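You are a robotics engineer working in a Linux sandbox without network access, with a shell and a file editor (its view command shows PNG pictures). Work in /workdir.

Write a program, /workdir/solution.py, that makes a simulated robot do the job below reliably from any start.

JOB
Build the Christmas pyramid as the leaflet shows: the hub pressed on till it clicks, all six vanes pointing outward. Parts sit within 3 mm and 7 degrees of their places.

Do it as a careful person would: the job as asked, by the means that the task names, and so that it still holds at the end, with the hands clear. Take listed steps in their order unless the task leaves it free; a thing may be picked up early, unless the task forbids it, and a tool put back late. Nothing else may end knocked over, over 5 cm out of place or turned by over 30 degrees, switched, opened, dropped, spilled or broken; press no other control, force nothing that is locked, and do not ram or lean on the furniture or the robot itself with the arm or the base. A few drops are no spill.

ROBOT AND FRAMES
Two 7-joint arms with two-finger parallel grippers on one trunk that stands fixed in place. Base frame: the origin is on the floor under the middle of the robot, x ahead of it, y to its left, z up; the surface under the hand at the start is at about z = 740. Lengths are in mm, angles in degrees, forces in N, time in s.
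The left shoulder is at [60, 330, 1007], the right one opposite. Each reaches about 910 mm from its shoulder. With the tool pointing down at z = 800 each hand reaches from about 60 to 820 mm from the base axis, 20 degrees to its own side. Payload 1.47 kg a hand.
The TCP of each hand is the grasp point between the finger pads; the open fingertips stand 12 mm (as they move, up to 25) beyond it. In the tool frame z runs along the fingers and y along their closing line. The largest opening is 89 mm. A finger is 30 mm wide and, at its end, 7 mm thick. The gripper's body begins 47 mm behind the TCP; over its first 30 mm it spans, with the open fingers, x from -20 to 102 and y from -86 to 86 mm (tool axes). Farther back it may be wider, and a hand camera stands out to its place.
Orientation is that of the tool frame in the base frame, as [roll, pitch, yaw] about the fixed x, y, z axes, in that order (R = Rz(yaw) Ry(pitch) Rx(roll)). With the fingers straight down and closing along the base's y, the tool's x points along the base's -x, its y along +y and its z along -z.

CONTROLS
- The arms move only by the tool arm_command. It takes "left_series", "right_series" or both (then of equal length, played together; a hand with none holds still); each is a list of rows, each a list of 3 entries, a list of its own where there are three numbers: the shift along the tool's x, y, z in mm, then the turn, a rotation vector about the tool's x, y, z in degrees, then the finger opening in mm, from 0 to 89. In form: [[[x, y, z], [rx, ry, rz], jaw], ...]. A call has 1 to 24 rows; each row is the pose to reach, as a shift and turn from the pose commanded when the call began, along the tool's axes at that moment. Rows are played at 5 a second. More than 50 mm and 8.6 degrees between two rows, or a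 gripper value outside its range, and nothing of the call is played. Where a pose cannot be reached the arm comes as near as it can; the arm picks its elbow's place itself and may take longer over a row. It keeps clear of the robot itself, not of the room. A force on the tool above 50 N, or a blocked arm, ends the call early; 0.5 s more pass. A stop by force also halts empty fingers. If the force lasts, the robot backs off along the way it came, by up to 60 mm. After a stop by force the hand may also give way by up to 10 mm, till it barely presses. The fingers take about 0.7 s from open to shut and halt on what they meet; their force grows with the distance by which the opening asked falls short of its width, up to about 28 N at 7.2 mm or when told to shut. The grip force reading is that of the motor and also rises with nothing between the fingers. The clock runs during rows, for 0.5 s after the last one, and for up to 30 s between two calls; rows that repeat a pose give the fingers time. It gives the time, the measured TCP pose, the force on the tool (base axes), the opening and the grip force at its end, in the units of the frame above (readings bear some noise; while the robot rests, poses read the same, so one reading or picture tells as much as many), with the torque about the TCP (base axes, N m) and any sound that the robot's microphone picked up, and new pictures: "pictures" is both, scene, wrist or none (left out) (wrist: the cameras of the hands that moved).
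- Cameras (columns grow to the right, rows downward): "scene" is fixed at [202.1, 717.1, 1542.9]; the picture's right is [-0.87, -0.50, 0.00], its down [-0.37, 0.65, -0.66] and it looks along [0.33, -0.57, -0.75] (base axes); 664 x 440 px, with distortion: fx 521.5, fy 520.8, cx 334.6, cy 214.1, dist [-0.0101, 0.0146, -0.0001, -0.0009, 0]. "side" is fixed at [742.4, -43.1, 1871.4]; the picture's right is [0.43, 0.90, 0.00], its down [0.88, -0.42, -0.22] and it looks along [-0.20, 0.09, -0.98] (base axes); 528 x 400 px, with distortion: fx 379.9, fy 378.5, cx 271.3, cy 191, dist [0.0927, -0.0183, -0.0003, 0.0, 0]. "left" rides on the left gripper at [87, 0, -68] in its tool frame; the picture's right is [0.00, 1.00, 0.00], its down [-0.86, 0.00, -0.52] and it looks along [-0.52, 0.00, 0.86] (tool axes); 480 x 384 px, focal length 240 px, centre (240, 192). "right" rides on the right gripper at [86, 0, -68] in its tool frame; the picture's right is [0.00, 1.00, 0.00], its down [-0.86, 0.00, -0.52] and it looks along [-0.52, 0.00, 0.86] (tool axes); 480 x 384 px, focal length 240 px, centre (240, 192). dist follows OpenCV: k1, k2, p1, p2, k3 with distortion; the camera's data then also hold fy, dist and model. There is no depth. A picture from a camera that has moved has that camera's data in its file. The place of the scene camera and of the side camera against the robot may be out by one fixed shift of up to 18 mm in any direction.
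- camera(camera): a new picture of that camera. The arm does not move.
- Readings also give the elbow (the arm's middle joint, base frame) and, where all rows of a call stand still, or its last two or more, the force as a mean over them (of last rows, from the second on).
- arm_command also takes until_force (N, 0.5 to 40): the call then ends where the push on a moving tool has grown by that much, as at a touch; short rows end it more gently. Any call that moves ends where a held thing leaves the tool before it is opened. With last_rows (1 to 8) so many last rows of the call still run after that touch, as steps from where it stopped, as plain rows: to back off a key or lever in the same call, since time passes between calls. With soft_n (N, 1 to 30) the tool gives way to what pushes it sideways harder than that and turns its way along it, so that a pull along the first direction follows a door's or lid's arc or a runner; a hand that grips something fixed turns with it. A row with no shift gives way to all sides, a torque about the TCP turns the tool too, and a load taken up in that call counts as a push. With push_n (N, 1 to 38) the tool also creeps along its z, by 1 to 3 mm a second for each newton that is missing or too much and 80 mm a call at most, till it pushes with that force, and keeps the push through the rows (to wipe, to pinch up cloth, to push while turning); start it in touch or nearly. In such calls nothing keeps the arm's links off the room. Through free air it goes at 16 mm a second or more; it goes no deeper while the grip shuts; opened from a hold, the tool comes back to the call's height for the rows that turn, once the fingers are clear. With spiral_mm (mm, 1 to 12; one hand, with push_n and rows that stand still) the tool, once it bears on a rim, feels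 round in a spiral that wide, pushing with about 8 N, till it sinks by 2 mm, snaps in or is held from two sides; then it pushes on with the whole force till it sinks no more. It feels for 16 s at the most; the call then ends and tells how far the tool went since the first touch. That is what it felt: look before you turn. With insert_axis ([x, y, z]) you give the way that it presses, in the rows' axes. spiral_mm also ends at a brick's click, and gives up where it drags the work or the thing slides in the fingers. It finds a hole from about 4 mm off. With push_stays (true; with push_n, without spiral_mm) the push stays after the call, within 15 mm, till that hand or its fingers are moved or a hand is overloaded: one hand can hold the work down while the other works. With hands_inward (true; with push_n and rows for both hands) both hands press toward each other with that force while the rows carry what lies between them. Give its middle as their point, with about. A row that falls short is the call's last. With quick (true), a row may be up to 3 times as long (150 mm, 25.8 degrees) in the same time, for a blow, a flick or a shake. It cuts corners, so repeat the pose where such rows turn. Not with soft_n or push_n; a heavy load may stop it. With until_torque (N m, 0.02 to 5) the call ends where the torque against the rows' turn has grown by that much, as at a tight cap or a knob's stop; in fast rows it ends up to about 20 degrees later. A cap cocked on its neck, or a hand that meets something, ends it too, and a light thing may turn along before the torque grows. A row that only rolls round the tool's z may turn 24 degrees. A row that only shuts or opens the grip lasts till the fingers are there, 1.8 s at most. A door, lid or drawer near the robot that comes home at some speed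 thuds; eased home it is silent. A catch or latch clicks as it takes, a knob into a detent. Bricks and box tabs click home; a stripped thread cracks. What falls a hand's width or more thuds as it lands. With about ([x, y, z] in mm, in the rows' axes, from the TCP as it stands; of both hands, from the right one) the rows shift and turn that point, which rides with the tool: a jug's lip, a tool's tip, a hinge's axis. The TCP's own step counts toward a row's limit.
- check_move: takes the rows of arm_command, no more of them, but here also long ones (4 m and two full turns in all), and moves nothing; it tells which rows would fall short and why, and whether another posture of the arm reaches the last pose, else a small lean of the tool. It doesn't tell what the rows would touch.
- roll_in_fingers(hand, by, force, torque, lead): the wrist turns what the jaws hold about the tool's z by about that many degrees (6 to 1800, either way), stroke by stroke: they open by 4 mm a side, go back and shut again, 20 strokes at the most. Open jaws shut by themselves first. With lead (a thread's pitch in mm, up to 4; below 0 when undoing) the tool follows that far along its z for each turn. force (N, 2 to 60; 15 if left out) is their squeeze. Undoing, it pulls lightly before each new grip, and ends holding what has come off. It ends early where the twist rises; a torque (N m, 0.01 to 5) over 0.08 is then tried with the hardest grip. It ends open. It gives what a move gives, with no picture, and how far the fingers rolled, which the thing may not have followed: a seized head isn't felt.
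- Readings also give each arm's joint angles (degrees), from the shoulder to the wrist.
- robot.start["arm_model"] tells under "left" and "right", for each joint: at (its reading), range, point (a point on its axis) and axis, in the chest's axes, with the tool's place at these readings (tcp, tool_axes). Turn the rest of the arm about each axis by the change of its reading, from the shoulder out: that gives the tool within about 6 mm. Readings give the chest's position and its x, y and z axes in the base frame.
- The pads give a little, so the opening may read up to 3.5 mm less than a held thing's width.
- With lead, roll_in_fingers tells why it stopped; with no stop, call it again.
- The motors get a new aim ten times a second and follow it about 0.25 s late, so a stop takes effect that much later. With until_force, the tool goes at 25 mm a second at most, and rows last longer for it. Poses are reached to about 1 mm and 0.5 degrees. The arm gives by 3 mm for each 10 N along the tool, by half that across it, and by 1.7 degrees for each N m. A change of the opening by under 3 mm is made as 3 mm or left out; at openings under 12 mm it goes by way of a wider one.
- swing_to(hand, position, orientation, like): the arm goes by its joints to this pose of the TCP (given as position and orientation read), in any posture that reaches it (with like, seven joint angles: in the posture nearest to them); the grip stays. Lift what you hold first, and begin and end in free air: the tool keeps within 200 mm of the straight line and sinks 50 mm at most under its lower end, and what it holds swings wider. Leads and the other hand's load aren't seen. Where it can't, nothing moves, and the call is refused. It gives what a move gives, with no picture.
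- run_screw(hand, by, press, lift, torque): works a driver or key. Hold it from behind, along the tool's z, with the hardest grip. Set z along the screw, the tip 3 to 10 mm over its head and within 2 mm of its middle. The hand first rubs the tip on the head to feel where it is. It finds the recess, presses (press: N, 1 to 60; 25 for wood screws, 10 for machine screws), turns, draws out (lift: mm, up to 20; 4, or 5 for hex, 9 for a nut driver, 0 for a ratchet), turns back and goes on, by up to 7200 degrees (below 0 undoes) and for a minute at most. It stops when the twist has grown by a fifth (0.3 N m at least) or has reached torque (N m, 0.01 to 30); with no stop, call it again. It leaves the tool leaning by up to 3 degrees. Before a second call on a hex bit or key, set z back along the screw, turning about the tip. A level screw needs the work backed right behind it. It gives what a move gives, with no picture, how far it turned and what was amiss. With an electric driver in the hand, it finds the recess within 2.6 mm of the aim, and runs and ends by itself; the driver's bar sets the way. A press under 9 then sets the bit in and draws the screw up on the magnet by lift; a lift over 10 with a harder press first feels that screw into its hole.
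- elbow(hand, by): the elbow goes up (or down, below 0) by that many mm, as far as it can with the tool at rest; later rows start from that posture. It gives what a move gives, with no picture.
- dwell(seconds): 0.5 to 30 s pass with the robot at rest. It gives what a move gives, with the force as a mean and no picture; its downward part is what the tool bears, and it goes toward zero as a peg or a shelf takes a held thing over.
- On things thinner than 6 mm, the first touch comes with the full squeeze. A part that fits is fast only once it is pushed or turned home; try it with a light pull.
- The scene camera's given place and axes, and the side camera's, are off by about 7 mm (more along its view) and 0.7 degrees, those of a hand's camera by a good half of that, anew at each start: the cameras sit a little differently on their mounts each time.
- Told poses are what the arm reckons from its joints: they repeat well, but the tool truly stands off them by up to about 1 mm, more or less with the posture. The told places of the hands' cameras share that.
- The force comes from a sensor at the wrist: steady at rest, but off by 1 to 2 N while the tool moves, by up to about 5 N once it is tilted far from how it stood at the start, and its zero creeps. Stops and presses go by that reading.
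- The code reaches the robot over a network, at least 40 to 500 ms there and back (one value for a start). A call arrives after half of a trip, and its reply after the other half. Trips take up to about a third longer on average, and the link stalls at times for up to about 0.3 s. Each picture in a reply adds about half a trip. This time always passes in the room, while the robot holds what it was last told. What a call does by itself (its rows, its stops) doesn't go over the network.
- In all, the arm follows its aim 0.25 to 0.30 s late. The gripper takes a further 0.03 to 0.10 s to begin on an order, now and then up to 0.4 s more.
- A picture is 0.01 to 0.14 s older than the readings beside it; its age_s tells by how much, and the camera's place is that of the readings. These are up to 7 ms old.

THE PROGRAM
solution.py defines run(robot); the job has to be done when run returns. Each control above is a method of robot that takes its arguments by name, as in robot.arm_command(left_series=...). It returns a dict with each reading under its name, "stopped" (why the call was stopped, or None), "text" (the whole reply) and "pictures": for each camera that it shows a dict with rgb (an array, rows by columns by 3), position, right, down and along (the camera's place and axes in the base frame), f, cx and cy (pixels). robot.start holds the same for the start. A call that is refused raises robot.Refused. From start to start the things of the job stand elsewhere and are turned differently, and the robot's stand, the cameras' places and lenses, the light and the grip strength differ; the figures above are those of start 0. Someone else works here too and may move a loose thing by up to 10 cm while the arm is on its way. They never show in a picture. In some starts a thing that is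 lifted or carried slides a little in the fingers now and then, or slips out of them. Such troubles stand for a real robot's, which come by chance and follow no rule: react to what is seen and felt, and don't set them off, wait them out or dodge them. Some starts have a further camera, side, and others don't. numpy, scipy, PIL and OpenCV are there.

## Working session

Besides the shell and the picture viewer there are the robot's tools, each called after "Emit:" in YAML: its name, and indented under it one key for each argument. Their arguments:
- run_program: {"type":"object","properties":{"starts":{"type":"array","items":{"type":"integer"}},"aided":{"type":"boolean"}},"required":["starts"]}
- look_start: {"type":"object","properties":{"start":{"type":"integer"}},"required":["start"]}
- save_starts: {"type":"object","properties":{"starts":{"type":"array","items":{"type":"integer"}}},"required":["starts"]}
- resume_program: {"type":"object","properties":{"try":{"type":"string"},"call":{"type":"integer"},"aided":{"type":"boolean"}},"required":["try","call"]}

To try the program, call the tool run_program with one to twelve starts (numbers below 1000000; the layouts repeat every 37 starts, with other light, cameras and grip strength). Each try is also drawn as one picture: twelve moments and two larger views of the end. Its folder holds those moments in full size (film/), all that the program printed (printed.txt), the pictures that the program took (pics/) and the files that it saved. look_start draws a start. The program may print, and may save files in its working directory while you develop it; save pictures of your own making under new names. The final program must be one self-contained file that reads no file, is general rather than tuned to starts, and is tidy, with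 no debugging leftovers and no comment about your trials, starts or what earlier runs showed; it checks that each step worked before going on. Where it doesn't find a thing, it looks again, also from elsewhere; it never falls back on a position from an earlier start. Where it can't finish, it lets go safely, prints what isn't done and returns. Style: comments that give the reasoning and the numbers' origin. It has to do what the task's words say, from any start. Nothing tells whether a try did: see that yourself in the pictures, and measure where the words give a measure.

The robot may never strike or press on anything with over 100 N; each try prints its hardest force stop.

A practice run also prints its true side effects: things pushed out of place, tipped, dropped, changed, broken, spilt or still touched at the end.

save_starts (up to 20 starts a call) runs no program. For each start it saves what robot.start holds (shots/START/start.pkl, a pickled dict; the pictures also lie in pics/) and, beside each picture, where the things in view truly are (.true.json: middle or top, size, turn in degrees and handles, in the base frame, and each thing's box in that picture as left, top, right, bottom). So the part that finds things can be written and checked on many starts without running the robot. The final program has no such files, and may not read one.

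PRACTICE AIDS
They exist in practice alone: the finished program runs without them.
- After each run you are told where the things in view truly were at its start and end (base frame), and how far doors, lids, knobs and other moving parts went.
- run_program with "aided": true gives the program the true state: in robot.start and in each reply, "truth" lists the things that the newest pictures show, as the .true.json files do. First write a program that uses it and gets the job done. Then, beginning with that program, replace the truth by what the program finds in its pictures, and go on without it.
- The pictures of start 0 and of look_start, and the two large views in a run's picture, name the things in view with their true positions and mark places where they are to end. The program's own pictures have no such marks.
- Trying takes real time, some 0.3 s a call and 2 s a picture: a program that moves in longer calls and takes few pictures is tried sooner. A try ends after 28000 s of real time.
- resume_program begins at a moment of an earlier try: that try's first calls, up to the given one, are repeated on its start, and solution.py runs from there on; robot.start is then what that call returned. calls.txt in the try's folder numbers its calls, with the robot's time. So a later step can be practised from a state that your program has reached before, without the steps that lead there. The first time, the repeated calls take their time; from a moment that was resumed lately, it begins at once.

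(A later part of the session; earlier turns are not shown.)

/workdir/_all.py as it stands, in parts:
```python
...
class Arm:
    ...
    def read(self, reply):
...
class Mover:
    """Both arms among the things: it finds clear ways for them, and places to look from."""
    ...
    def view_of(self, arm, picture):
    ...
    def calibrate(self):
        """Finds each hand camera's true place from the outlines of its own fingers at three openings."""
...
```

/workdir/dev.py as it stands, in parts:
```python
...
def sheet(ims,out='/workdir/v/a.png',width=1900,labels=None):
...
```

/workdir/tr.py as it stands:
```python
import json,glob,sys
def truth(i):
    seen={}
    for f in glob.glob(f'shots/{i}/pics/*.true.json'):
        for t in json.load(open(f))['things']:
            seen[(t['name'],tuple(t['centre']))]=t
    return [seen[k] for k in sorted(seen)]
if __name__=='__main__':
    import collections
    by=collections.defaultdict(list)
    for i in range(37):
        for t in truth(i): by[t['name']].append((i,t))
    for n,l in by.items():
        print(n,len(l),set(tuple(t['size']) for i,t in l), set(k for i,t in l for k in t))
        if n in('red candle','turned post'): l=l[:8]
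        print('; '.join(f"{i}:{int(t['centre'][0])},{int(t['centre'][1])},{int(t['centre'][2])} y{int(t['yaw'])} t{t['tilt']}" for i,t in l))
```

Emit:
run_program:
  starts: [37,38,39,40,41,42,43,44,45,47,48,49]

```text
start 37: the program ran to its end; ended at 31 s after 25 calls; force stops 0; side effects: none; picture: runs/006_start37/film.png
truly, at the start (base frame, mm): pyramid base middle [608.0, 77.0, 760.0], turned -94.0 degrees; platter spindle middle [617.0, 450.0, 833.0], turned -9.0 degrees; little fir middle [476.0, 123.0, 770.0], turned 63.0 degrees; little fir middle [627.0, 206.0, 751.0], turned 178.0 degrees; little fir middle [432.0, 195.0, 770.0], turned -3.0 degrees; turned post middle [527.0, 342.0, 822.0], turned -94.0 degrees; turned post middle [523.0, 282.0, 822.0], turned -94.0 degrees; red bridge bar middle [423.0, 50.0, 748.0], turned -90.0 degrees; red candle middle [422.0, 410.0, 781.0], turned -94.0 degrees; red candle middle [418.0, 350.0, 781.0], turned -94.0 degrees; red candle middle [413.0, 290.0, 781.0], turned -94.0 degrees; red candle middle [477.0, 406.0, 781.0], turned -94.0 degrees; wooden vane middle [426.0, -116.0, 749.0], turned 72.0 degrees; wooden vane middle [368.0, -41.0, 749.0], turned 84.0 degrees; wooden vane middle [635.0, -110.0, 760.0], turned -129.0 degrees; wooden vane middle [585.0, -360.0, 760.0], turned 28.0 degrees
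truly, at the end (base frame, mm): pyramid base middle [608.0, 77.0, 760.0], turned -94.0 degrees; platter spindle middle [617.0, 450.0, 833.0], turned -9.0 degrees; little fir middle [476.0, 123.0, 770.0], turned 63.0 degrees; little fir middle [627.0, 206.0, 751.0], turned 178.0 degrees; little fir middle [432.0, 195.0, 770.0], turned -3.0 degrees; turned post middle [527.0, 342.0, 822.0], turned -94.0 degrees; turned post middle [523.0, 282.0, 822.0], turned -94.0 degrees; red bridge bar middle [423.0, 50.0, 748.0], turned -90.0 degrees; red candle middle [422.0, 410.0, 781.0], turned -94.0 degrees; red candle middle [418.0, 350.0, 781.0], turned -94.0 degrees; red candle middle [413.0, 290.0, 781.0], turned -94.0 degrees; red candle middle [477.0, 406.0, 781.0], turned -94.0 degrees; wooden vane middle [426.0, -116.0, 749.0], turned 72.0 degrees; wooden vane middle [368.0, -41.0, 749.0], turned 84.0 degrees; wooden vane middle [635.0, -110.0, 760.0], turned -129.0 degrees; wooden vane middle [585.0, -360.0, 760.0], turned 28.0 degrees
left [-3.1  -3.03 -3.19  0.09 -0.31  0.27] 0.94
right [-3.94  2.31 -1.43 -0.09  0.07  0.12] 0.93
10

start 38: the program ran to its end; ended at 22 s after 25 calls; force stops 0; side effects: none; picture: runs/006_start38/film.png
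truly, at the start (base frame, mm): pyramid base middle [716.0, -42.0, 760.0], turned -102.0 degrees; platter spindle middle [882.0, 252.0, 833.0], turned 71.0 degrees; little fir middle [606.0, 352.0, 770.0], turned 153.0 degrees; little fir middle [522.0, 164.0, 770.0], turned -160.0 degrees; little fir middle [746.0, 352.0, 770.0], turned -63.0 degrees; turned post middle [723.0, 210.0, 822.0], turned -90.0 degrees; turned post middle [723.0, 150.0, 822.0], turned -90.0 degrees; red bridge bar middle [562.0, -3.0, 748.0], turned -93.0 degrees; red candle middle [613.0, 270.0, 781.0], turned -90.0 degrees; red candle middle [613.0, 210.0, 781.0], turned -90.0 degrees; red candle middle [613.0, 150.0, 781.0], turned -90.0 degrees; red candle middle [668.0, 270.0, 781.0], turned -90.0 degrees; wooden vane middle [872.0, -44.0, 749.0], turned 83.0 degrees; wooden vane middle [758.0, -205.0, 759.0], turned -166.0 degrees; wooden vane middle [914.0, -381.0, 749.0], turned -91.0 degrees; wooden vane middle [703.0, -387.0, 768.0], turned -90.0 degrees
truly, at the end (base frame, mm): pyramid base middle [716.0, -42.0, 760.0], turned -102.0 degrees; platter spindle middle [882.0, 252.0, 833.0], turned 71.0 degrees; little fir middle [606.0, 352.0, 770.0], turned 153.0 degrees; little fir middle [522.0, 164.0, 770.0], turned -160.0 degrees; little fir middle [746.0, 352.0, 770.0], turned -63.0 degrees; turned post middle [723.0, 210.0, 822.0], turned -90.0 degrees; turned post middle [723.0, 150.0, 822.0], turned -90.0 degrees; red bridge bar middle [562.0, -3.0, 748.0], turned -93.0 degrees; red candle middle [613.0, 270.0, 781.0], turned -90.0 degrees; red candle middle [613.0, 210.0, 781.0], turned -90.0 degrees; red candle middle [613.0, 150.0, 781.0], turned -90.0 degrees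; red candle middle [668.0, 270.0, 781.0], turned -90.0 degrees; wooden vane middle [872.0, -44.0, 749.0], turned 83.0 degrees; wooden vane middle [758.0, -205.0, 759.0], turned -166.0 degrees; wooden vane middle [914.0, -381.0, 749.0], turned -91.0 degrees; wooden vane middle [703.0, -387.0, 768.0], turned -90.0 degrees
left [-1.    1.39  4.7  -0.4  -0.21  0.01] 0.93
right [-2.14 -3.13 -1.17  0.03 -0.04 -0.32] 0.95
10

start 39: the program ran to its end; ended at 22 s after 25 calls; force stops 0; side effects: none; picture: runs/006_start39/film.png
truly, at the start (base frame, mm): pyramid base middle [538.0, -6.0, 760.0], turned 158.0 degrees; platter spindle middle [644.0, 280.0, 833.0], turned 78.0 degrees; little fir middle [357.0, -134.0, 770.0], turned -145.0 degrees; little fir middle [347.0, 374.0, 770.0], turned -14.0 degrees; little fir middle [710.0, 190.0, 770.0], turned -10.0 degrees; turned post middle [483.0, 236.0, 822.0], turned -95.0 degrees; turned post middle [478.0, 176.0, 822.0], turned -95.0 degrees; red bridge bar middle [328.0, 32.0, 748.0], turned -64.0 degrees; red candle middle [379.0, 305.0, 781.0], turned -95.0 degrees; red candle middle [374.0, 245.0, 781.0], turned -95.0 degrees; red candle middle [368.0, 185.0, 781.0], turned -95.0 degrees; red candle middle [434.0, 300.0, 781.0], turned -95.0 degrees; wooden vane middle [453.0, -257.0, 768.0], turned -90.0 degrees; wooden vane middle [676.0, -417.0, 749.0], turned -171.0 degrees; wooden vane middle [583.0, -257.0, 768.0], turned -90.0 degrees; wooden vane middle [347.0, -404.0, 749.0], turned -136.0 degrees
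truly, at the end (base frame, mm): pyramid base middle [538.0, -6.0, 760.0], turned 158.0 degrees; platter spindle middle [644.0, 280.0, 833.0], turned 78.0 degrees; little fir middle [357.0, -134.0, 770.0], turned -145.0 degrees; little fir middle [347.0, 374.0, 770.0], turned -14.0 degrees; little fir middle [710.0, 190.0, 770.0], turned -10.0 degrees; turned post middle [483.0, 236.0, 822.0], turned -95.0 degrees; turned post middle [478.0, 176.0, 822.0], turned -95.0 degrees; red bridge bar middle [328.0, 32.0, 748.0], turned -64.0 degrees; red candle middle [379.0, 305.0, 781.0], turned -95.0 degrees; red candle middle [374.0, 245.0, 781.0], turned -95.0 degrees; red candle middle [368.0, 185.0, 781.0], turned -95.0 degrees; red candle middle [434.0, 300.0, 781.0], turned -95.0 degrees; wooden vane middle [453.0, -257.0, 768.0], turned -90.0 degrees; wooden vane middle [676.0, -417.0, 749.0], turned -171.0 degrees; wooden vane middle [583.0, -257.0, 768.0], turned -90.0 degrees; wooden vane middle [347.0, -404.0, 749.0], turned -136.0 degrees
left [-1.46  3.42 -6.85  0.02 -0.26  0.25] 0.89
right [ 3.85 -4.56 -2.63  0.11  0.07 -0.23] 0.91
10

start 40: the program ran to its end; ended at 24 s after 25 calls; force stops 0; side effects: none; picture: runs/006_start40/film.png
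truly, at the start (base frame, mm): pyramid base middle [645.0, 13.0, 760.0], turned -111.0 degrees; platter spindle middle [787.0, 311.0, 833.0], turned 58.0 degrees; little fir middle [448.0, 414.0, 770.0], turned 149.0 degrees; little fir middle [423.0, 215.0, 751.0], turned -108.0 degrees; little fir middle [671.0, 387.0, 770.0], turned 0.0 degrees; turned post middle [623.0, 260.0, 822.0], turned -90.0 degrees; turned post middle [623.0, 200.0, 822.0], turned -90.0 degrees; red bridge bar middle [469.0, 50.0, 748.0], turned -79.0 degrees; red candle middle [513.0, 320.0, 781.0], turned -90.0 degrees; red candle middle [513.0, 260.0, 781.0], turned -90.0 degrees; red candle middle [513.0, 200.0, 781.0], turned -90.0 degrees; red candle middle [568.0, 320.0, 781.0], turned -90.0 degrees; wooden vane middle [737.0, -144.0, 756.0], turned 173.0 degrees; wooden vane middle [460.0, -331.0, 749.0], turned 123.0 degrees; wooden vane middle [549.0, -233.0, 750.0], turned -102.0 degrees; wooden vane middle [478.0, -236.0, 749.0], turned -20.0 degrees
truly, at the end (base frame, mm): pyramid base middle [645.0, 13.0, 760.0], turned -111.0 degrees; platter spindle middle [787.0, 311.0, 833.0], turned 58.0 degrees; little fir middle [448.0, 414.0, 770.0], turned 149.0 degrees; little fir middle [423.0, 215.0, 751.0], turned -108.0 degrees; little fir middle [671.0, 387.0, 770.0], turned 0.0 degrees; turned post middle [623.0, 260.0, 822.0], turned -90.0 degrees; turned post middle [623.0, 200.0, 822.0], turned -90.0 degrees; red bridge bar middle [469.0, 50.0, 748.0], turned -79.0 degrees; red candle middle [513.0, 320.0, 781.0], turned -90.0 degrees; red candle middle [513.0, 260.0, 781.0], turned -90.0 degrees; red candle middle [513.0, 200.0, 781.0], turned -90.0 degrees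; red candle middle [568.0, 320.0, 781.0], turned -90.0 degrees; wooden vane middle [737.0, -144.0, 756.0], turned 173.0 degrees; wooden vane middle [460.0, -331.0, 749.0], turned 123.0 degrees; wooden vane middle [549.0, -233.0, 750.0], turned -102.0 degrees; wooden vane middle [478.0, -236.0, 749.0], turned -20.0 degrees
left [-1.08  0.21 -1.66  0.05 -0.19 -0.33] 0.94
right [-0.47  2.74 -2.24 -0.21 -0.3  -0.02] 0.95
10

start 41: the program ran to its end; ended at 23 s after 25 calls; force stops 0; side effects: none; picture: runs/006_start41/film.png
truly, at the start (base frame, mm): pyramid base middle [660.0, -16.0, 760.0], turned -13.0 degrees; platter spindle middle [707.0, 204.0, 838.0], turned -89.0 degrees; little fir middle [546.0, 376.0, 770.0], turned -33.0 degrees; little fir middle [471.0, 325.0, 770.0], turned -147.0 degrees; little fir middle [811.0, 241.0, 770.0], turned -77.0 degrees; turned post middle [620.0, 202.0, 822.0], turned -89.0 degrees; turned post middle [621.0, 142.0, 822.0], turned -89.0 degrees; red bridge bar middle [471.0, -29.0, 748.0], turned 87.0 degrees; red candle middle [508.0, 260.0, 781.0], turned -89.0 degrees; red candle middle [510.0, 200.0, 781.0], turned -89.0 degrees; red candle middle [511.0, 140.0, 781.0], turned -89.0 degrees; red candle middle [563.0, 261.0, 781.0], turned -89.0 degrees; wooden vane middle [439.0, -313.0, 749.0], turned 96.0 degrees; wooden vane middle [744.0, -302.0, 760.0], turned -170.0 degrees; wooden vane middle [918.0, -332.0, 749.0], turned -45.0 degrees; wooden vane middle [541.0, -264.0, 749.0], turned 75.0 degrees
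truly, at the end (base frame, mm): pyramid base middle [660.0, -16.0, 760.0], turned -13.0 degrees; platter spindle middle [707.0, 204.0, 838.0], turned -89.0 degrees; little fir middle [546.0, 376.0, 770.0], turned -33.0 degrees; little fir middle [471.0, 325.0, 770.0], turned -147.0 degrees; little fir middle [811.0, 241.0, 770.0], turned -77.0 degrees; turned post middle [620.0, 202.0, 822.0], turned -89.0 degrees; turned post middle [621.0, 142.0, 822.0], turned -89.0 degrees; red bridge bar middle [471.0, -29.0, 748.0], turned 87.0 degrees; red candle middle [508.0, 260.0, 781.0], turned -89.0 degrees; red candle middle [510.0, 200.0, 781.0], turned -89.0 degrees; red candle middle [511.0, 140.0, 781.0], turned -89.0 degrees; red candle middle [563.0, 261.0, 781.0], turned -89.0 degrees; wooden vane middle [439.0, -313.0, 749.0], turned 96.0 degrees; wooden vane middle [744.0, -302.0, 760.0], turned -170.0 degrees; wooden vane middle [918.0, -332.0, 749.0], turned -45.0 degrees; wooden vane middle [541.0, -264.0, 749.0], turned 75.0 degrees
left [ 3.27  0.24 -1.49  0.06 -0.11 -0.03] 0.96
right [-6.78  4.55  6.7  -0.42 -0.07  0.08] 0.86
10

start 42: the program ran to its end; ended at 36 s after 25 calls; force stops 0; side effects: none; picture: runs/006_start42/film.png
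truly, at the start (base frame, mm): pyramid base middle [627.0, -30.0, 760.0], turned -21.0 degrees; platter spindle middle [582.0, 393.0, 833.0], turned 81.0 degrees; little fir middle [477.0, 379.0, 770.0], turned 152.0 degrees; little fir middle [816.0, 230.0, 770.0], turned -2.0 degrees; little fir middle [623.0, 270.0, 780.0], turned -90.0 degrees; turned post middle [623.0, 210.0, 822.0], turned -90.0 degrees; turned post middle [623.0, 150.0, 822.0], turned -90.0 degrees; red bridge bar middle [438.0, 13.0, 748.0], turned -95.0 degrees; red candle middle [513.0, 270.0, 781.0], turned -90.0 degrees; red candle middle [513.0, 210.0, 781.0], turned -90.0 degrees; red candle middle [513.0, 150.0, 781.0], turned -90.0 degrees; red candle middle [568.0, 270.0, 781.0], turned -90.0 degrees; wooden vane middle [579.0, -192.0, 749.0], turned -10.0 degrees; wooden vane middle [753.0, -262.0, 760.0], turned -175.0 degrees; wooden vane middle [479.0, -345.0, 749.0], turned -132.0 degrees; wooden vane middle [577.0, -321.0, 760.0], turned 29.0 degrees
truly, at the end (base frame, mm): pyramid base middle [627.0, -30.0, 760.0], turned -21.0 degrees; platter spindle middle [582.0, 393.0, 833.0], turned 81.0 degrees; little fir middle [477.0, 379.0, 770.0], turned 152.0 degrees; little fir middle [816.0, 230.0, 770.0], turned -2.0 degrees; little fir middle [623.0, 270.0, 780.0], turned -90.0 degrees; turned post middle [623.0, 210.0, 822.0], turned -90.0 degrees; turned post middle [623.0, 150.0, 822.0], turned -90.0 degrees; red bridge bar middle [438.0, 13.0, 748.0], turned -95.0 degrees; red candle middle [513.0, 270.0, 781.0], turned -90.0 degrees; red candle middle [513.0, 210.0, 781.0], turned -90.0 degrees; red candle middle [513.0, 150.0, 781.0], turned -90.0 degrees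; red candle middle [568.0, 270.0, 781.0], turned -90.0 degrees; wooden vane middle [579.0, -192.0, 749.0], turned -10.0 degrees; wooden vane middle [753.0, -262.0, 760.0], turned -175.0 degrees; wooden vane middle [479.0, -345.0, 749.0], turned -132.0 degrees; wooden vane middle [577.0, -321.0, 760.0], turned 29.0 degrees
left [ 2.96 -4.18 -2.4  -0.19 -0.1   0.08] 0.93
right [ 1.05 -1.12  0.08 -0.24 -0.36 -0.2 ] 0.98
10

start 43: the program ran to its end; ended at 22 s after 25 calls; force stops 0; side effects: none; picture: runs/006_start43/film.png
truly, at the start (base frame, mm): pyramid base middle [654.0, -28.0, 760.0], turned -86.0 degrees; platter spindle middle [586.0, 436.0, 833.0], turned 56.0 degrees; little fir middle [458.0, 54.0, 770.0], turned 22.0 degrees; little fir middle [383.0, 260.0, 751.0], turned -85.0 degrees; little fir middle [385.0, 154.0, 770.0], turned 178.0 degrees; turned post middle [573.0, 260.0, 822.0], turned -90.0 degrees; turned post middle [573.0, 200.0, 822.0], turned -90.0 degrees; red bridge bar middle [413.0, -97.0, 748.0], turned -69.0 degrees; red candle middle [463.0, 320.0, 781.0], turned -90.0 degrees; red candle middle [463.0, 260.0, 781.0], turned -90.0 degrees; red candle middle [463.0, 200.0, 781.0], turned -90.0 degrees; red candle middle [518.0, 320.0, 781.0], turned -90.0 degrees; wooden vane middle [553.0, -207.0, 768.0], turned -90.0 degrees; wooden vane middle [618.0, -207.0, 768.0], turned -90.0 degrees; wooden vane middle [683.0, -207.0, 768.0], turned -90.0 degrees; wooden vane middle [484.0, -308.0, 749.0], turned -97.0 degrees
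truly, at the end (base frame, mm): pyramid base middle [654.0, -28.0, 760.0], turned -86.0 degrees; platter spindle middle [586.0, 436.0, 833.0], turned 56.0 degrees; little fir middle [458.0, 54.0, 770.0], turned 22.0 degrees; little fir middle [383.0, 260.0, 751.0], turned -85.0 degrees; little fir middle [385.0, 154.0, 770.0], turned 178.0 degrees; turned post middle [573.0, 260.0, 822.0], turned -90.0 degrees; turned post middle [573.0, 200.0, 822.0], turned -90.0 degrees; red bridge bar middle [413.0, -97.0, 748.0], turned -69.0 degrees; red candle middle [463.0, 320.0, 781.0], turned -90.0 degrees; red candle middle [463.0, 260.0, 781.0], turned -90.0 degrees; red candle middle [463.0, 200.0, 781.0], turned -90.0 degrees; red candle middle [518.0, 320.0, 781.0], turned -90.0 degrees; wooden vane middle [553.0, -207.0, 768.0], turned -90.0 degrees; wooden vane middle [618.0, -207.0, 768.0], turned -90.0 degrees; wooden vane middle [683.0, -207.0, 768.0], turned -90.0 degrees; wooden vane middle [484.0, -308.0, 749.0], turned -97.0 degrees
left [-1.68  0.97  1.14  0.37 -0.05  0.1 ] 0.93
right [ 2.04  1.28 -3.65  0.3  -0.02 -0.42] 0.95
10

start 44: the program ran to its end; ended at 26 s after 25 calls; force stops 0; side effects: none; picture: runs/006_start44/film.png
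truly, at the start (base frame, mm): pyramid base middle [602.0, 112.0, 760.0], turned -86.0 degrees; platter spindle middle [687.0, 509.0, 833.0], turned -122.0 degrees; little fir middle [422.0, 470.0, 770.0], turned 168.0 degrees; little fir middle [605.0, 261.0, 770.0], turned -75.0 degrees; little fir middle [755.0, 202.0, 770.0], turned -31.0 degrees; turned post middle [637.0, 394.0, 822.0], turned -91.0 degrees; turned post middle [636.0, 334.0, 822.0], turned -91.0 degrees; red bridge bar middle [396.0, 333.0, 748.0], turned 102.0 degrees; red candle middle [527.0, 455.0, 781.0], turned -91.0 degrees; red candle middle [527.0, 395.0, 781.0], turned -91.0 degrees; red candle middle [526.0, 335.0, 781.0], turned -91.0 degrees; red candle middle [582.0, 454.0, 781.0], turned -91.0 degrees; wooden vane middle [840.0, -202.0, 749.0], turned 112.0 degrees; wooden vane middle [461.0, 184.0, 749.0], turned -63.0 degrees; wooden vane middle [527.0, -59.0, 759.0], turned -157.0 degrees; wooden vane middle [421.0, -152.0, 749.0], turned 148.0 degrees
truly, at the end (base frame, mm): pyramid base middle [602.0, 112.0, 760.0], turned -86.0 degrees; platter spindle middle [687.0, 509.0, 833.0], turned -122.0 degrees; little fir middle [422.0, 470.0, 770.0], turned 168.0 degrees; little fir middle [605.0, 261.0, 770.0], turned -75.0 degrees; little fir middle [755.0, 202.0, 770.0], turned -31.0 degrees; turned post middle [637.0, 394.0, 822.0], turned -91.0 degrees; turned post middle [636.0, 334.0, 822.0], turned -91.0 degrees; red bridge bar middle [396.0, 333.0, 748.0], turned 102.0 degrees; red candle middle [527.0, 455.0, 781.0], turned -91.0 degrees; red candle middle [527.0, 395.0, 781.0], turned -91.0 degrees; red candle middle [526.0, 335.0, 781.0], turned -91.0 degrees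; red candle middle [582.0, 454.0, 781.0], turned -91.0 degrees; wooden vane middle [840.0, -202.0, 749.0], turned 112.0 degrees; wooden vane middle [461.0, 184.0, 749.0], turned -63.0 degrees; wooden vane middle [527.0, -59.0, 759.0], turned -157.0 degrees; wooden vane middle [421.0, -152.0, 749.0], turned 148.0 degrees
left [ 3.14 -0.9  -4.5  -0.41 -0.13  0.11] 0.96
right [ 5.03 -1.9  -1.01  0.26  0.13 -0.1 ] 0.97
10

start 45: the program ran to its end; ended at 33 s after 25 calls; force stops 0; side effects: none; picture: runs/006_start45/film.png
truly, at the start (base frame, mm): pyramid base middle [622.0, 41.0, 760.0], turned -79.0 degrees; platter spindle middle [794.0, 314.0, 833.0], turned -156.0 degrees; little fir middle [619.0, 420.0, 770.0], turned 90.0 degrees; little fir middle [809.0, 191.0, 770.0], turned -124.0 degrees; little fir middle [622.0, 378.0, 770.0], turned 121.0 degrees; turned post middle [623.0, 260.0, 822.0], turned -90.0 degrees; turned post middle [623.0, 200.0, 822.0], turned -90.0 degrees; red bridge bar middle [440.0, 166.0, 748.0], turned -91.0 degrees; red candle middle [513.0, 320.0, 781.0], turned -90.0 degrees; red candle middle [513.0, 260.0, 781.0], turned -90.0 degrees; red candle middle [513.0, 200.0, 781.0], turned -90.0 degrees; red candle middle [568.0, 320.0, 781.0], turned -90.0 degrees; wooden vane middle [467.0, -273.0, 749.0], turned 13.0 degrees; wooden vane middle [799.0, 72.0, 749.0], turned -67.0 degrees; wooden vane middle [799.0, -103.0, 749.0], turned -60.0 degrees; wooden vane middle [493.0, -393.0, 749.0], turned 149.0 degrees
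truly, at the end (base frame, mm): pyramid base middle [622.0, 41.0, 760.0], turned -79.0 degrees; platter spindle middle [794.0, 314.0, 833.0], turned -156.0 degrees; little fir middle [619.0, 420.0, 770.0], turned 90.0 degrees; little fir middle [809.0, 191.0, 770.0], turned -124.0 degrees; little fir middle [622.0, 378.0, 770.0], turned 121.0 degrees; turned post middle [623.0, 260.0, 822.0], turned -90.0 degrees; turned post middle [623.0, 200.0, 822.0], turned -90.0 degrees; red bridge bar middle [440.0, 166.0, 748.0], turned -91.0 degrees; red candle middle [513.0, 320.0, 781.0], turned -90.0 degrees; red candle middle [513.0, 260.0, 781.0], turned -90.0 degrees; red candle middle [513.0, 200.0, 781.0], turned -90.0 degrees; red candle middle [568.0, 320.0, 781.0], turned -90.0 degrees; wooden vane middle [467.0, -273.0, 749.0], turned 13.0 degrees; wooden vane middle [799.0, 72.0, 749.0], turned -67.0 degrees; wooden vane middle [799.0, -103.0, 749.0], turned -60.0 degrees; wooden vane middle [493.0, -393.0, 749.0], turned 149.0 degrees
left [-2.36  2.8  -0.01 -0.09  0.16  0.09] 0.92
right [ 2.8  -1.16 -9.06 -0.74 -0.25 -0.21] 0.95
10

start 47: the program ran to its end; ended at 24 s after 25 calls; force stops 0; side effects: none; picture: runs/006_start47/film.png
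truly, at the start (base frame, mm): pyramid base middle [560.0, 43.0, 760.0], turned 89.0 degrees; platter spindle middle [595.0, 427.0, 833.0], turned 113.0 degrees; little fir middle [408.0, 417.0, 770.0], turned 95.0 degrees; little fir middle [357.0, 142.0, 770.0], turned -138.0 degrees; little fir middle [719.0, 164.0, 770.0], turned -123.0 degrees; turned post middle [527.0, 284.0, 822.0], turned -88.0 degrees; turned post middle [529.0, 224.0, 822.0], turned -88.0 degrees; red bridge bar middle [409.0, -4.0, 748.0], turned -107.0 degrees; red candle middle [415.0, 340.0, 781.0], turned -88.0 degrees; red candle middle [417.0, 280.0, 781.0], turned -88.0 degrees; red candle middle [419.0, 220.0, 781.0], turned -88.0 degrees; red candle middle [470.0, 342.0, 781.0], turned -88.0 degrees; wooden vane middle [477.0, -229.0, 760.0], turned -37.0 degrees; wooden vane middle [814.0, -355.0, 749.0], turned -23.0 degrees; wooden vane middle [697.0, 33.0, 749.0], turned 104.0 degrees; wooden vane middle [362.0, -281.0, 749.0], turned -58.0 degrees
truly, at the end (base frame, mm): pyramid base middle [560.0, 43.0, 760.0], turned 89.0 degrees; platter spindle middle [595.0, 427.0, 833.0], turned 113.0 degrees; little fir middle [408.0, 417.0, 770.0], turned 95.0 degrees; little fir middle [357.0, 142.0, 770.0], turned -138.0 degrees; little fir middle [719.0, 164.0, 770.0], turned -123.0 degrees; turned post middle [527.0, 284.0, 822.0], turned -88.0 degrees; turned post middle [529.0, 224.0, 822.0], turned -88.0 degrees; red bridge bar middle [409.0, -4.0, 748.0], turned -107.0 degrees; red candle middle [415.0, 340.0, 781.0], turned -88.0 degrees; red candle middle [417.0, 280.0, 781.0], turned -88.0 degrees; red candle middle [419.0, 220.0, 781.0], turned -88.0 degrees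; red candle middle [470.0, 342.0, 781.0], turned -88.0 degrees; wooden vane middle [477.0, -229.0, 760.0], turned -37.0 degrees; wooden vane middle [814.0, -355.0, 749.0], turned -23.0 degrees; wooden vane middle [697.0, 33.0, 749.0], turned 104.0 degrees; wooden vane middle [362.0, -281.0, 749.0], turned -58.0 degrees
left [ 0.45 -3.8   1.74  0.29 -0.27 -0.26] 0.94
right [ 0.1   1.88 -1.07  0.12 -0.09 -0.36] 0.92
10

start 48: the program ran to its end; ended at 22 s after 25 calls; force stops 0; side effects: none; picture: runs/006_start48/film.png
truly, at the start (base frame, mm): pyramid base middle [530.0, 46.0, 760.0], turned -90.0 degrees; platter spindle middle [579.0, 449.0, 833.0], turned -36.0 degrees; little fir middle [396.0, 185.0, 770.0], turned 3.0 degrees; little fir middle [307.0, 379.0, 770.0], turned -14.0 degrees; little fir middle [279.0, 299.0, 751.0], turned -95.0 degrees; turned post middle [485.0, 335.0, 822.0], turned -98.0 degrees; turned post middle [477.0, 276.0, 822.0], turned -98.0 degrees; red bridge bar middle [329.0, 10.0, 748.0], turned 80.0 degrees; red candle middle [384.0, 409.0, 781.0], turned -98.0 degrees; red candle middle [376.0, 350.0, 781.0], turned -98.0 degrees; red candle middle [368.0, 290.0, 781.0], turned -98.0 degrees; red candle middle [439.0, 402.0, 781.0], turned -98.0 degrees; wooden vane middle [428.0, -109.0, 759.0], turned 36.0 degrees; wooden vane middle [605.0, 192.0, 749.0], turned 4.0 degrees; wooden vane middle [618.0, -95.0, 749.0], turned -30.0 degrees; wooden vane middle [353.0, -340.0, 749.0], turned -54.0 degrees
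truly, at the end (base frame, mm): pyramid base middle [530.0, 46.0, 760.0], turned -90.0 degrees; platter spindle middle [579.0, 449.0, 833.0], turned -36.0 degrees; little fir middle [396.0, 185.0, 770.0], turned 3.0 degrees; little fir middle [307.0, 379.0, 770.0], turned -14.0 degrees; little fir middle [279.0, 299.0, 751.0], turned -95.0 degrees; turned post middle [485.0, 335.0, 822.0], turned -98.0 degrees; turned post middle [477.0, 276.0, 822.0], turned -98.0 degrees; red bridge bar middle [329.0, 10.0, 748.0], turned 80.0 degrees; red candle middle [384.0, 409.0, 781.0], turned -98.0 degrees; red candle middle [376.0, 350.0, 781.0], turned -98.0 degrees; red candle middle [368.0, 290.0, 781.0], turned -98.0 degrees; red candle middle [439.0, 402.0, 781.0], turned -98.0 degrees; wooden vane middle [428.0, -109.0, 759.0], turned 36.0 degrees; wooden vane middle [605.0, 192.0, 749.0], turned 4.0 degrees; wooden vane middle [618.0, -95.0, 749.0], turned -30.0 degrees; wooden vane middle [353.0, -340.0, 749.0], turned -54.0 degrees
left [-2.12 -2.9   3.75  0.08  0.03  0.05] 0.88
right [-5.06  0.37  9.31 -0.21 -0.01 -0.09] 0.8
10

start 49: the program ran to its end; ended at 33 s after 25 calls; force stops 0; side effects: none; picture: runs/006_start49/film.png
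truly, at the start (base frame, mm): pyramid base middle [552.0, 125.0, 760.0], turned 3.0 degrees; platter spindle middle [660.0, 360.0, 838.0], turned -90.0 degrees; little fir middle [610.0, 502.0, 770.0], turned 36.0 degrees; little fir middle [705.0, 68.0, 770.0], turned -91.0 degrees; little fir middle [589.0, 247.0, 770.0], turned 91.0 degrees; turned post middle [573.0, 360.0, 822.0], turned -90.0 degrees; turned post middle [573.0, 300.0, 822.0], turned -90.0 degrees; red bridge bar middle [418.0, 157.0, 748.0], turned -93.0 degrees; red candle middle [463.0, 420.0, 781.0], turned -90.0 degrees; red candle middle [463.0, 360.0, 781.0], turned -90.0 degrees; red candle middle [463.0, 300.0, 781.0], turned -90.0 degrees; red candle middle [518.0, 420.0, 781.0], turned -90.0 degrees; wooden vane middle [847.0, -178.0, 749.0], turned -103.0 degrees; wooden vane middle [595.0, -19.0, 749.0], turned -46.0 degrees; wooden vane middle [711.0, -53.0, 760.0], turned -166.0 degrees; wooden vane middle [553.0, -237.0, 768.0], turned -90.0 degrees
truly, at the end (base frame, mm): pyramid base middle [552.0, 125.0, 760.0], turned 3.0 degrees; platter spindle middle [660.0, 360.0, 838.0], turned -90.0 degrees; little fir middle [610.0, 502.0, 770.0], turned 36.0 degrees; little fir middle [705.0, 68.0, 770.0], turned -91.0 degrees; little fir middle [589.0, 247.0, 770.0], turned 91.0 degrees; turned post middle [573.0, 360.0, 822.0], turned -90.0 degrees; turned post middle [573.0, 300.0, 822.0], turned -90.0 degrees; red bridge bar middle [418.0, 157.0, 748.0], turned -93.0 degrees; red candle middle [463.0, 420.0, 781.0], turned -90.0 degrees; red candle middle [463.0, 360.0, 781.0], turned -90.0 degrees; red candle middle [463.0, 300.0, 781.0], turned -90.0 degrees; red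 candle middle [518.0, 420.0, 781.0], turned -90.0 degrees; wooden vane middle [847.0, -178.0, 749.0], turned -103.0 degrees; wooden vane middle [595.0, -19.0, 749.0], turned -46.0 degrees; wooden vane middle [711.0, -53.0, 760.0], turned -166.0 degrees; wooden vane middle [553.0, -237.0, 768.0], turned -90.0 degrees
left [-2.7  -0.94  0.92  0.02 -0.38 -0.16] 0.91
right [ 0.43 -0.85 -1.27 -0.42 -0.35  0.11] 0.9
10
```

```bash
sed -n 20,50p /tmp/ps.log; ls /workdir/runs; du -sh /workdir/runs/*49; df -h /workdir | tail -1
```

```text
 0.2     0 [kdamond.0]
18:22:22
%CPU   RSS COMMAND
 0.3 12844 /process_api --firecracker-init --addr 0.0.0.0:2024 --max-ws-buffer-size 32768 --block-local-connections --log-vsock-port 5002 --control-vs
 0.2     0 [kdamond.0]
18:22:27
%CPU   RSS COMMAND
 0.3 12840 /process_api --firecracker-init --addr 0.0.0.0:2024 --max-ws-buffer-size 32768 --block-local-connections --log-vsock-port 5002 --control-vs
 0.2     0 [kdamond.0]
18:22:32
%CPU   RSS COMMAND
 0.3 12844 /process_api --firecracker-init --addr 0.0.0.0:2024 --max-ws-buffer-size 32768 --block-local-connections --log-vsock-port 5002 --control-vs
 0.2     0 [kdamond.0]
18:22:37
%CPU   RSS COMMAND
 0.3 12844 /process_api --firecracker-init --addr 0.0.0.0:2024 --max-ws-buffer-size 32768 --block-local-connections --log-vsock-port 5002 --control-vs
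 0.2     0 [kdamond.0]
18:22:42
%CPU   RSS COMMAND
 0.3 12844 /process_api --firecracker-init --addr 0.0.0.0:2024 --max-ws-buffer-size 32768 --block-local-connections --log-vsock-port 5002 --control-vs
 0.2     0 [kdamond.0]
18:22:47
%CPU   RSS COMMAND
 0.3 12844 /process_api --firecracker-init --addr 0.0.0.0:2024 --max-ws-buffer-size 32768 --block-local-connections --log-vsock-port 5002 --control-vs
 0.2     0 [kdamond.0]
003_start0
004_start0
005_start46
005_start9
006_start37
006_start38
006_start39
006_start40
006_start41
006_start42
006_start43
006_start44
006_start45
006_start47
006_start48
006_start49
14M	/workdir/runs/006_start49
/dev/vda        252G  1.9G   80G   3% /
```

```bash
cd /workdir; cat > rp.py <<'E'
from dev import *
from tr import truth
def load(run):
    out=[];f=open(f'/workdir/runs/{run}/rec.pkl','rb')
    while True:
        try: out.append(pickle.load(f))
        except (EOFError,pickle.UnpicklingError): return out
def unpack(r):
    r=dict(r);r['pictures']={c:{**p,'rgb':cv2.imdecode(p['rgb'],1)} for c,p in r['pictures'].items()};return r
def views_of(run,upto=None):
    """Mover after calibration, and all later views, by call number"""
    rec=load(run);rb=Replay(rec);m=Mover(rb);vs={-k-1:v for k,v in enumerate(m.calibrate())}
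    for n,(name,k,r,_) in enumerate(rec):
        if n<=rb.n or isinstance(r,str) or (upto and n not in upto and name=='camera'): continue
        if name=='camera': a=m.arms[k['camera']=='right'];vs[n]=m.view_of(a,unpack(r)['pictures'][a.side])
        elif 'left_position' in r:
            for a in m.arms: a.read(r)
    return m,vs
class End(BaseException): pass
class Replay:
    class Refused(Exception): pass
    def __init__(s,rec,stop=None): s.rec=rec;s.start=unpack(rec[0][2]);s.n=0;s.stop=stop or len(rec)
    def __getattr__(s,name):
        def call(**k):
            s.n+=1
            if s.n>=s.stop: raise End()
            n,kk,r,_=s.rec[s.n]
            if n!=name: raise End(f'diverged at {s.n}: {n} vs {name}')
            if isinstance(r,str): raise s.Refused(r)
            return unpack(r)
        return call
E
cat > t3.py <<'E'
from rp import *
rec=load('006_start38')
for n,k,r,c in rec:
    if n=='swing_to': print(n,r['t'],round(c,2),np.round(k['like']),np.array(r[k['hand']+'_joint angles'])-k['like'],np.array(r[k['hand']+'_position'])-k['position'])
ims=[]
for run in('006_start38','006_start48'):
    m,vs=views_of(run);ims+=[v.rgb[::-1,::-1,::-1].astype(np.uint8) for v in vs.values()][2:]
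sheet(ims,width=1930)
E
python t3.py
```

```text
swing_to 7.3 0.85 [   9.   29.    3.   71.   16.   77. -130.] [ 1.25  0.12 -1.79 -0.31  1.09  0.39 -0.4 ] [ 0.18 -0.72  0.28]
swing_to 9.2 0.91 [  30.   -8.  -13.  119.   20.   78. -125.] [-1.56  0.    1.56 -0.1   0.01  0.06  0.  ] [-0.12  0.18  0.5 ]
swing_to 11.3 0.96 [ -22.  -12.  -17.  123.   19.   82. -135.] [ 0.61 -0.09 -0.52  0.09 -0.08 -0.11  0.  ] [-0.47  0.13 -0.57]
swing_to 13.0 1.02 [ -28.   21.    4.   87.   32.   69. -130.] [-0.64  0.21  0.91 -0.08 -0.35 -0.12  0.3 ] [ 0.63 -0.27 -0.23]
swing_to 15.0 1.07 [   7.   28.    6.   71.   15.   77. -130.] [-0.6   0.03  0.88  0.01 -0.42 -0.09  0.  ] [ 0.29  0.02 -0.34]
swing_to 17.0 1.11 [  34.   -9.  -18.  119.   19.   79. -125.] [-0.37 -0.24  0.29  0.29  0.16 -0.25  0.  ] [-0.65 -0.28 -0.2 ]
swing_to 19.8 1.17 [ -19.  -12.  -21.  123.   19.   83. -135.] [ 0.69 -0.17 -0.52  0.09 -0.03 -0.18  0.2 ] [0.45 0.77 0.11]
swing_to 22.2 1.22 [ -31.   21.    8.   88.   31.   69. -130.] [-0.41  0.1   0.35 -0.16  0.07  0.09 -0.1 ] [ 0.16 -0.23  0.14]
```

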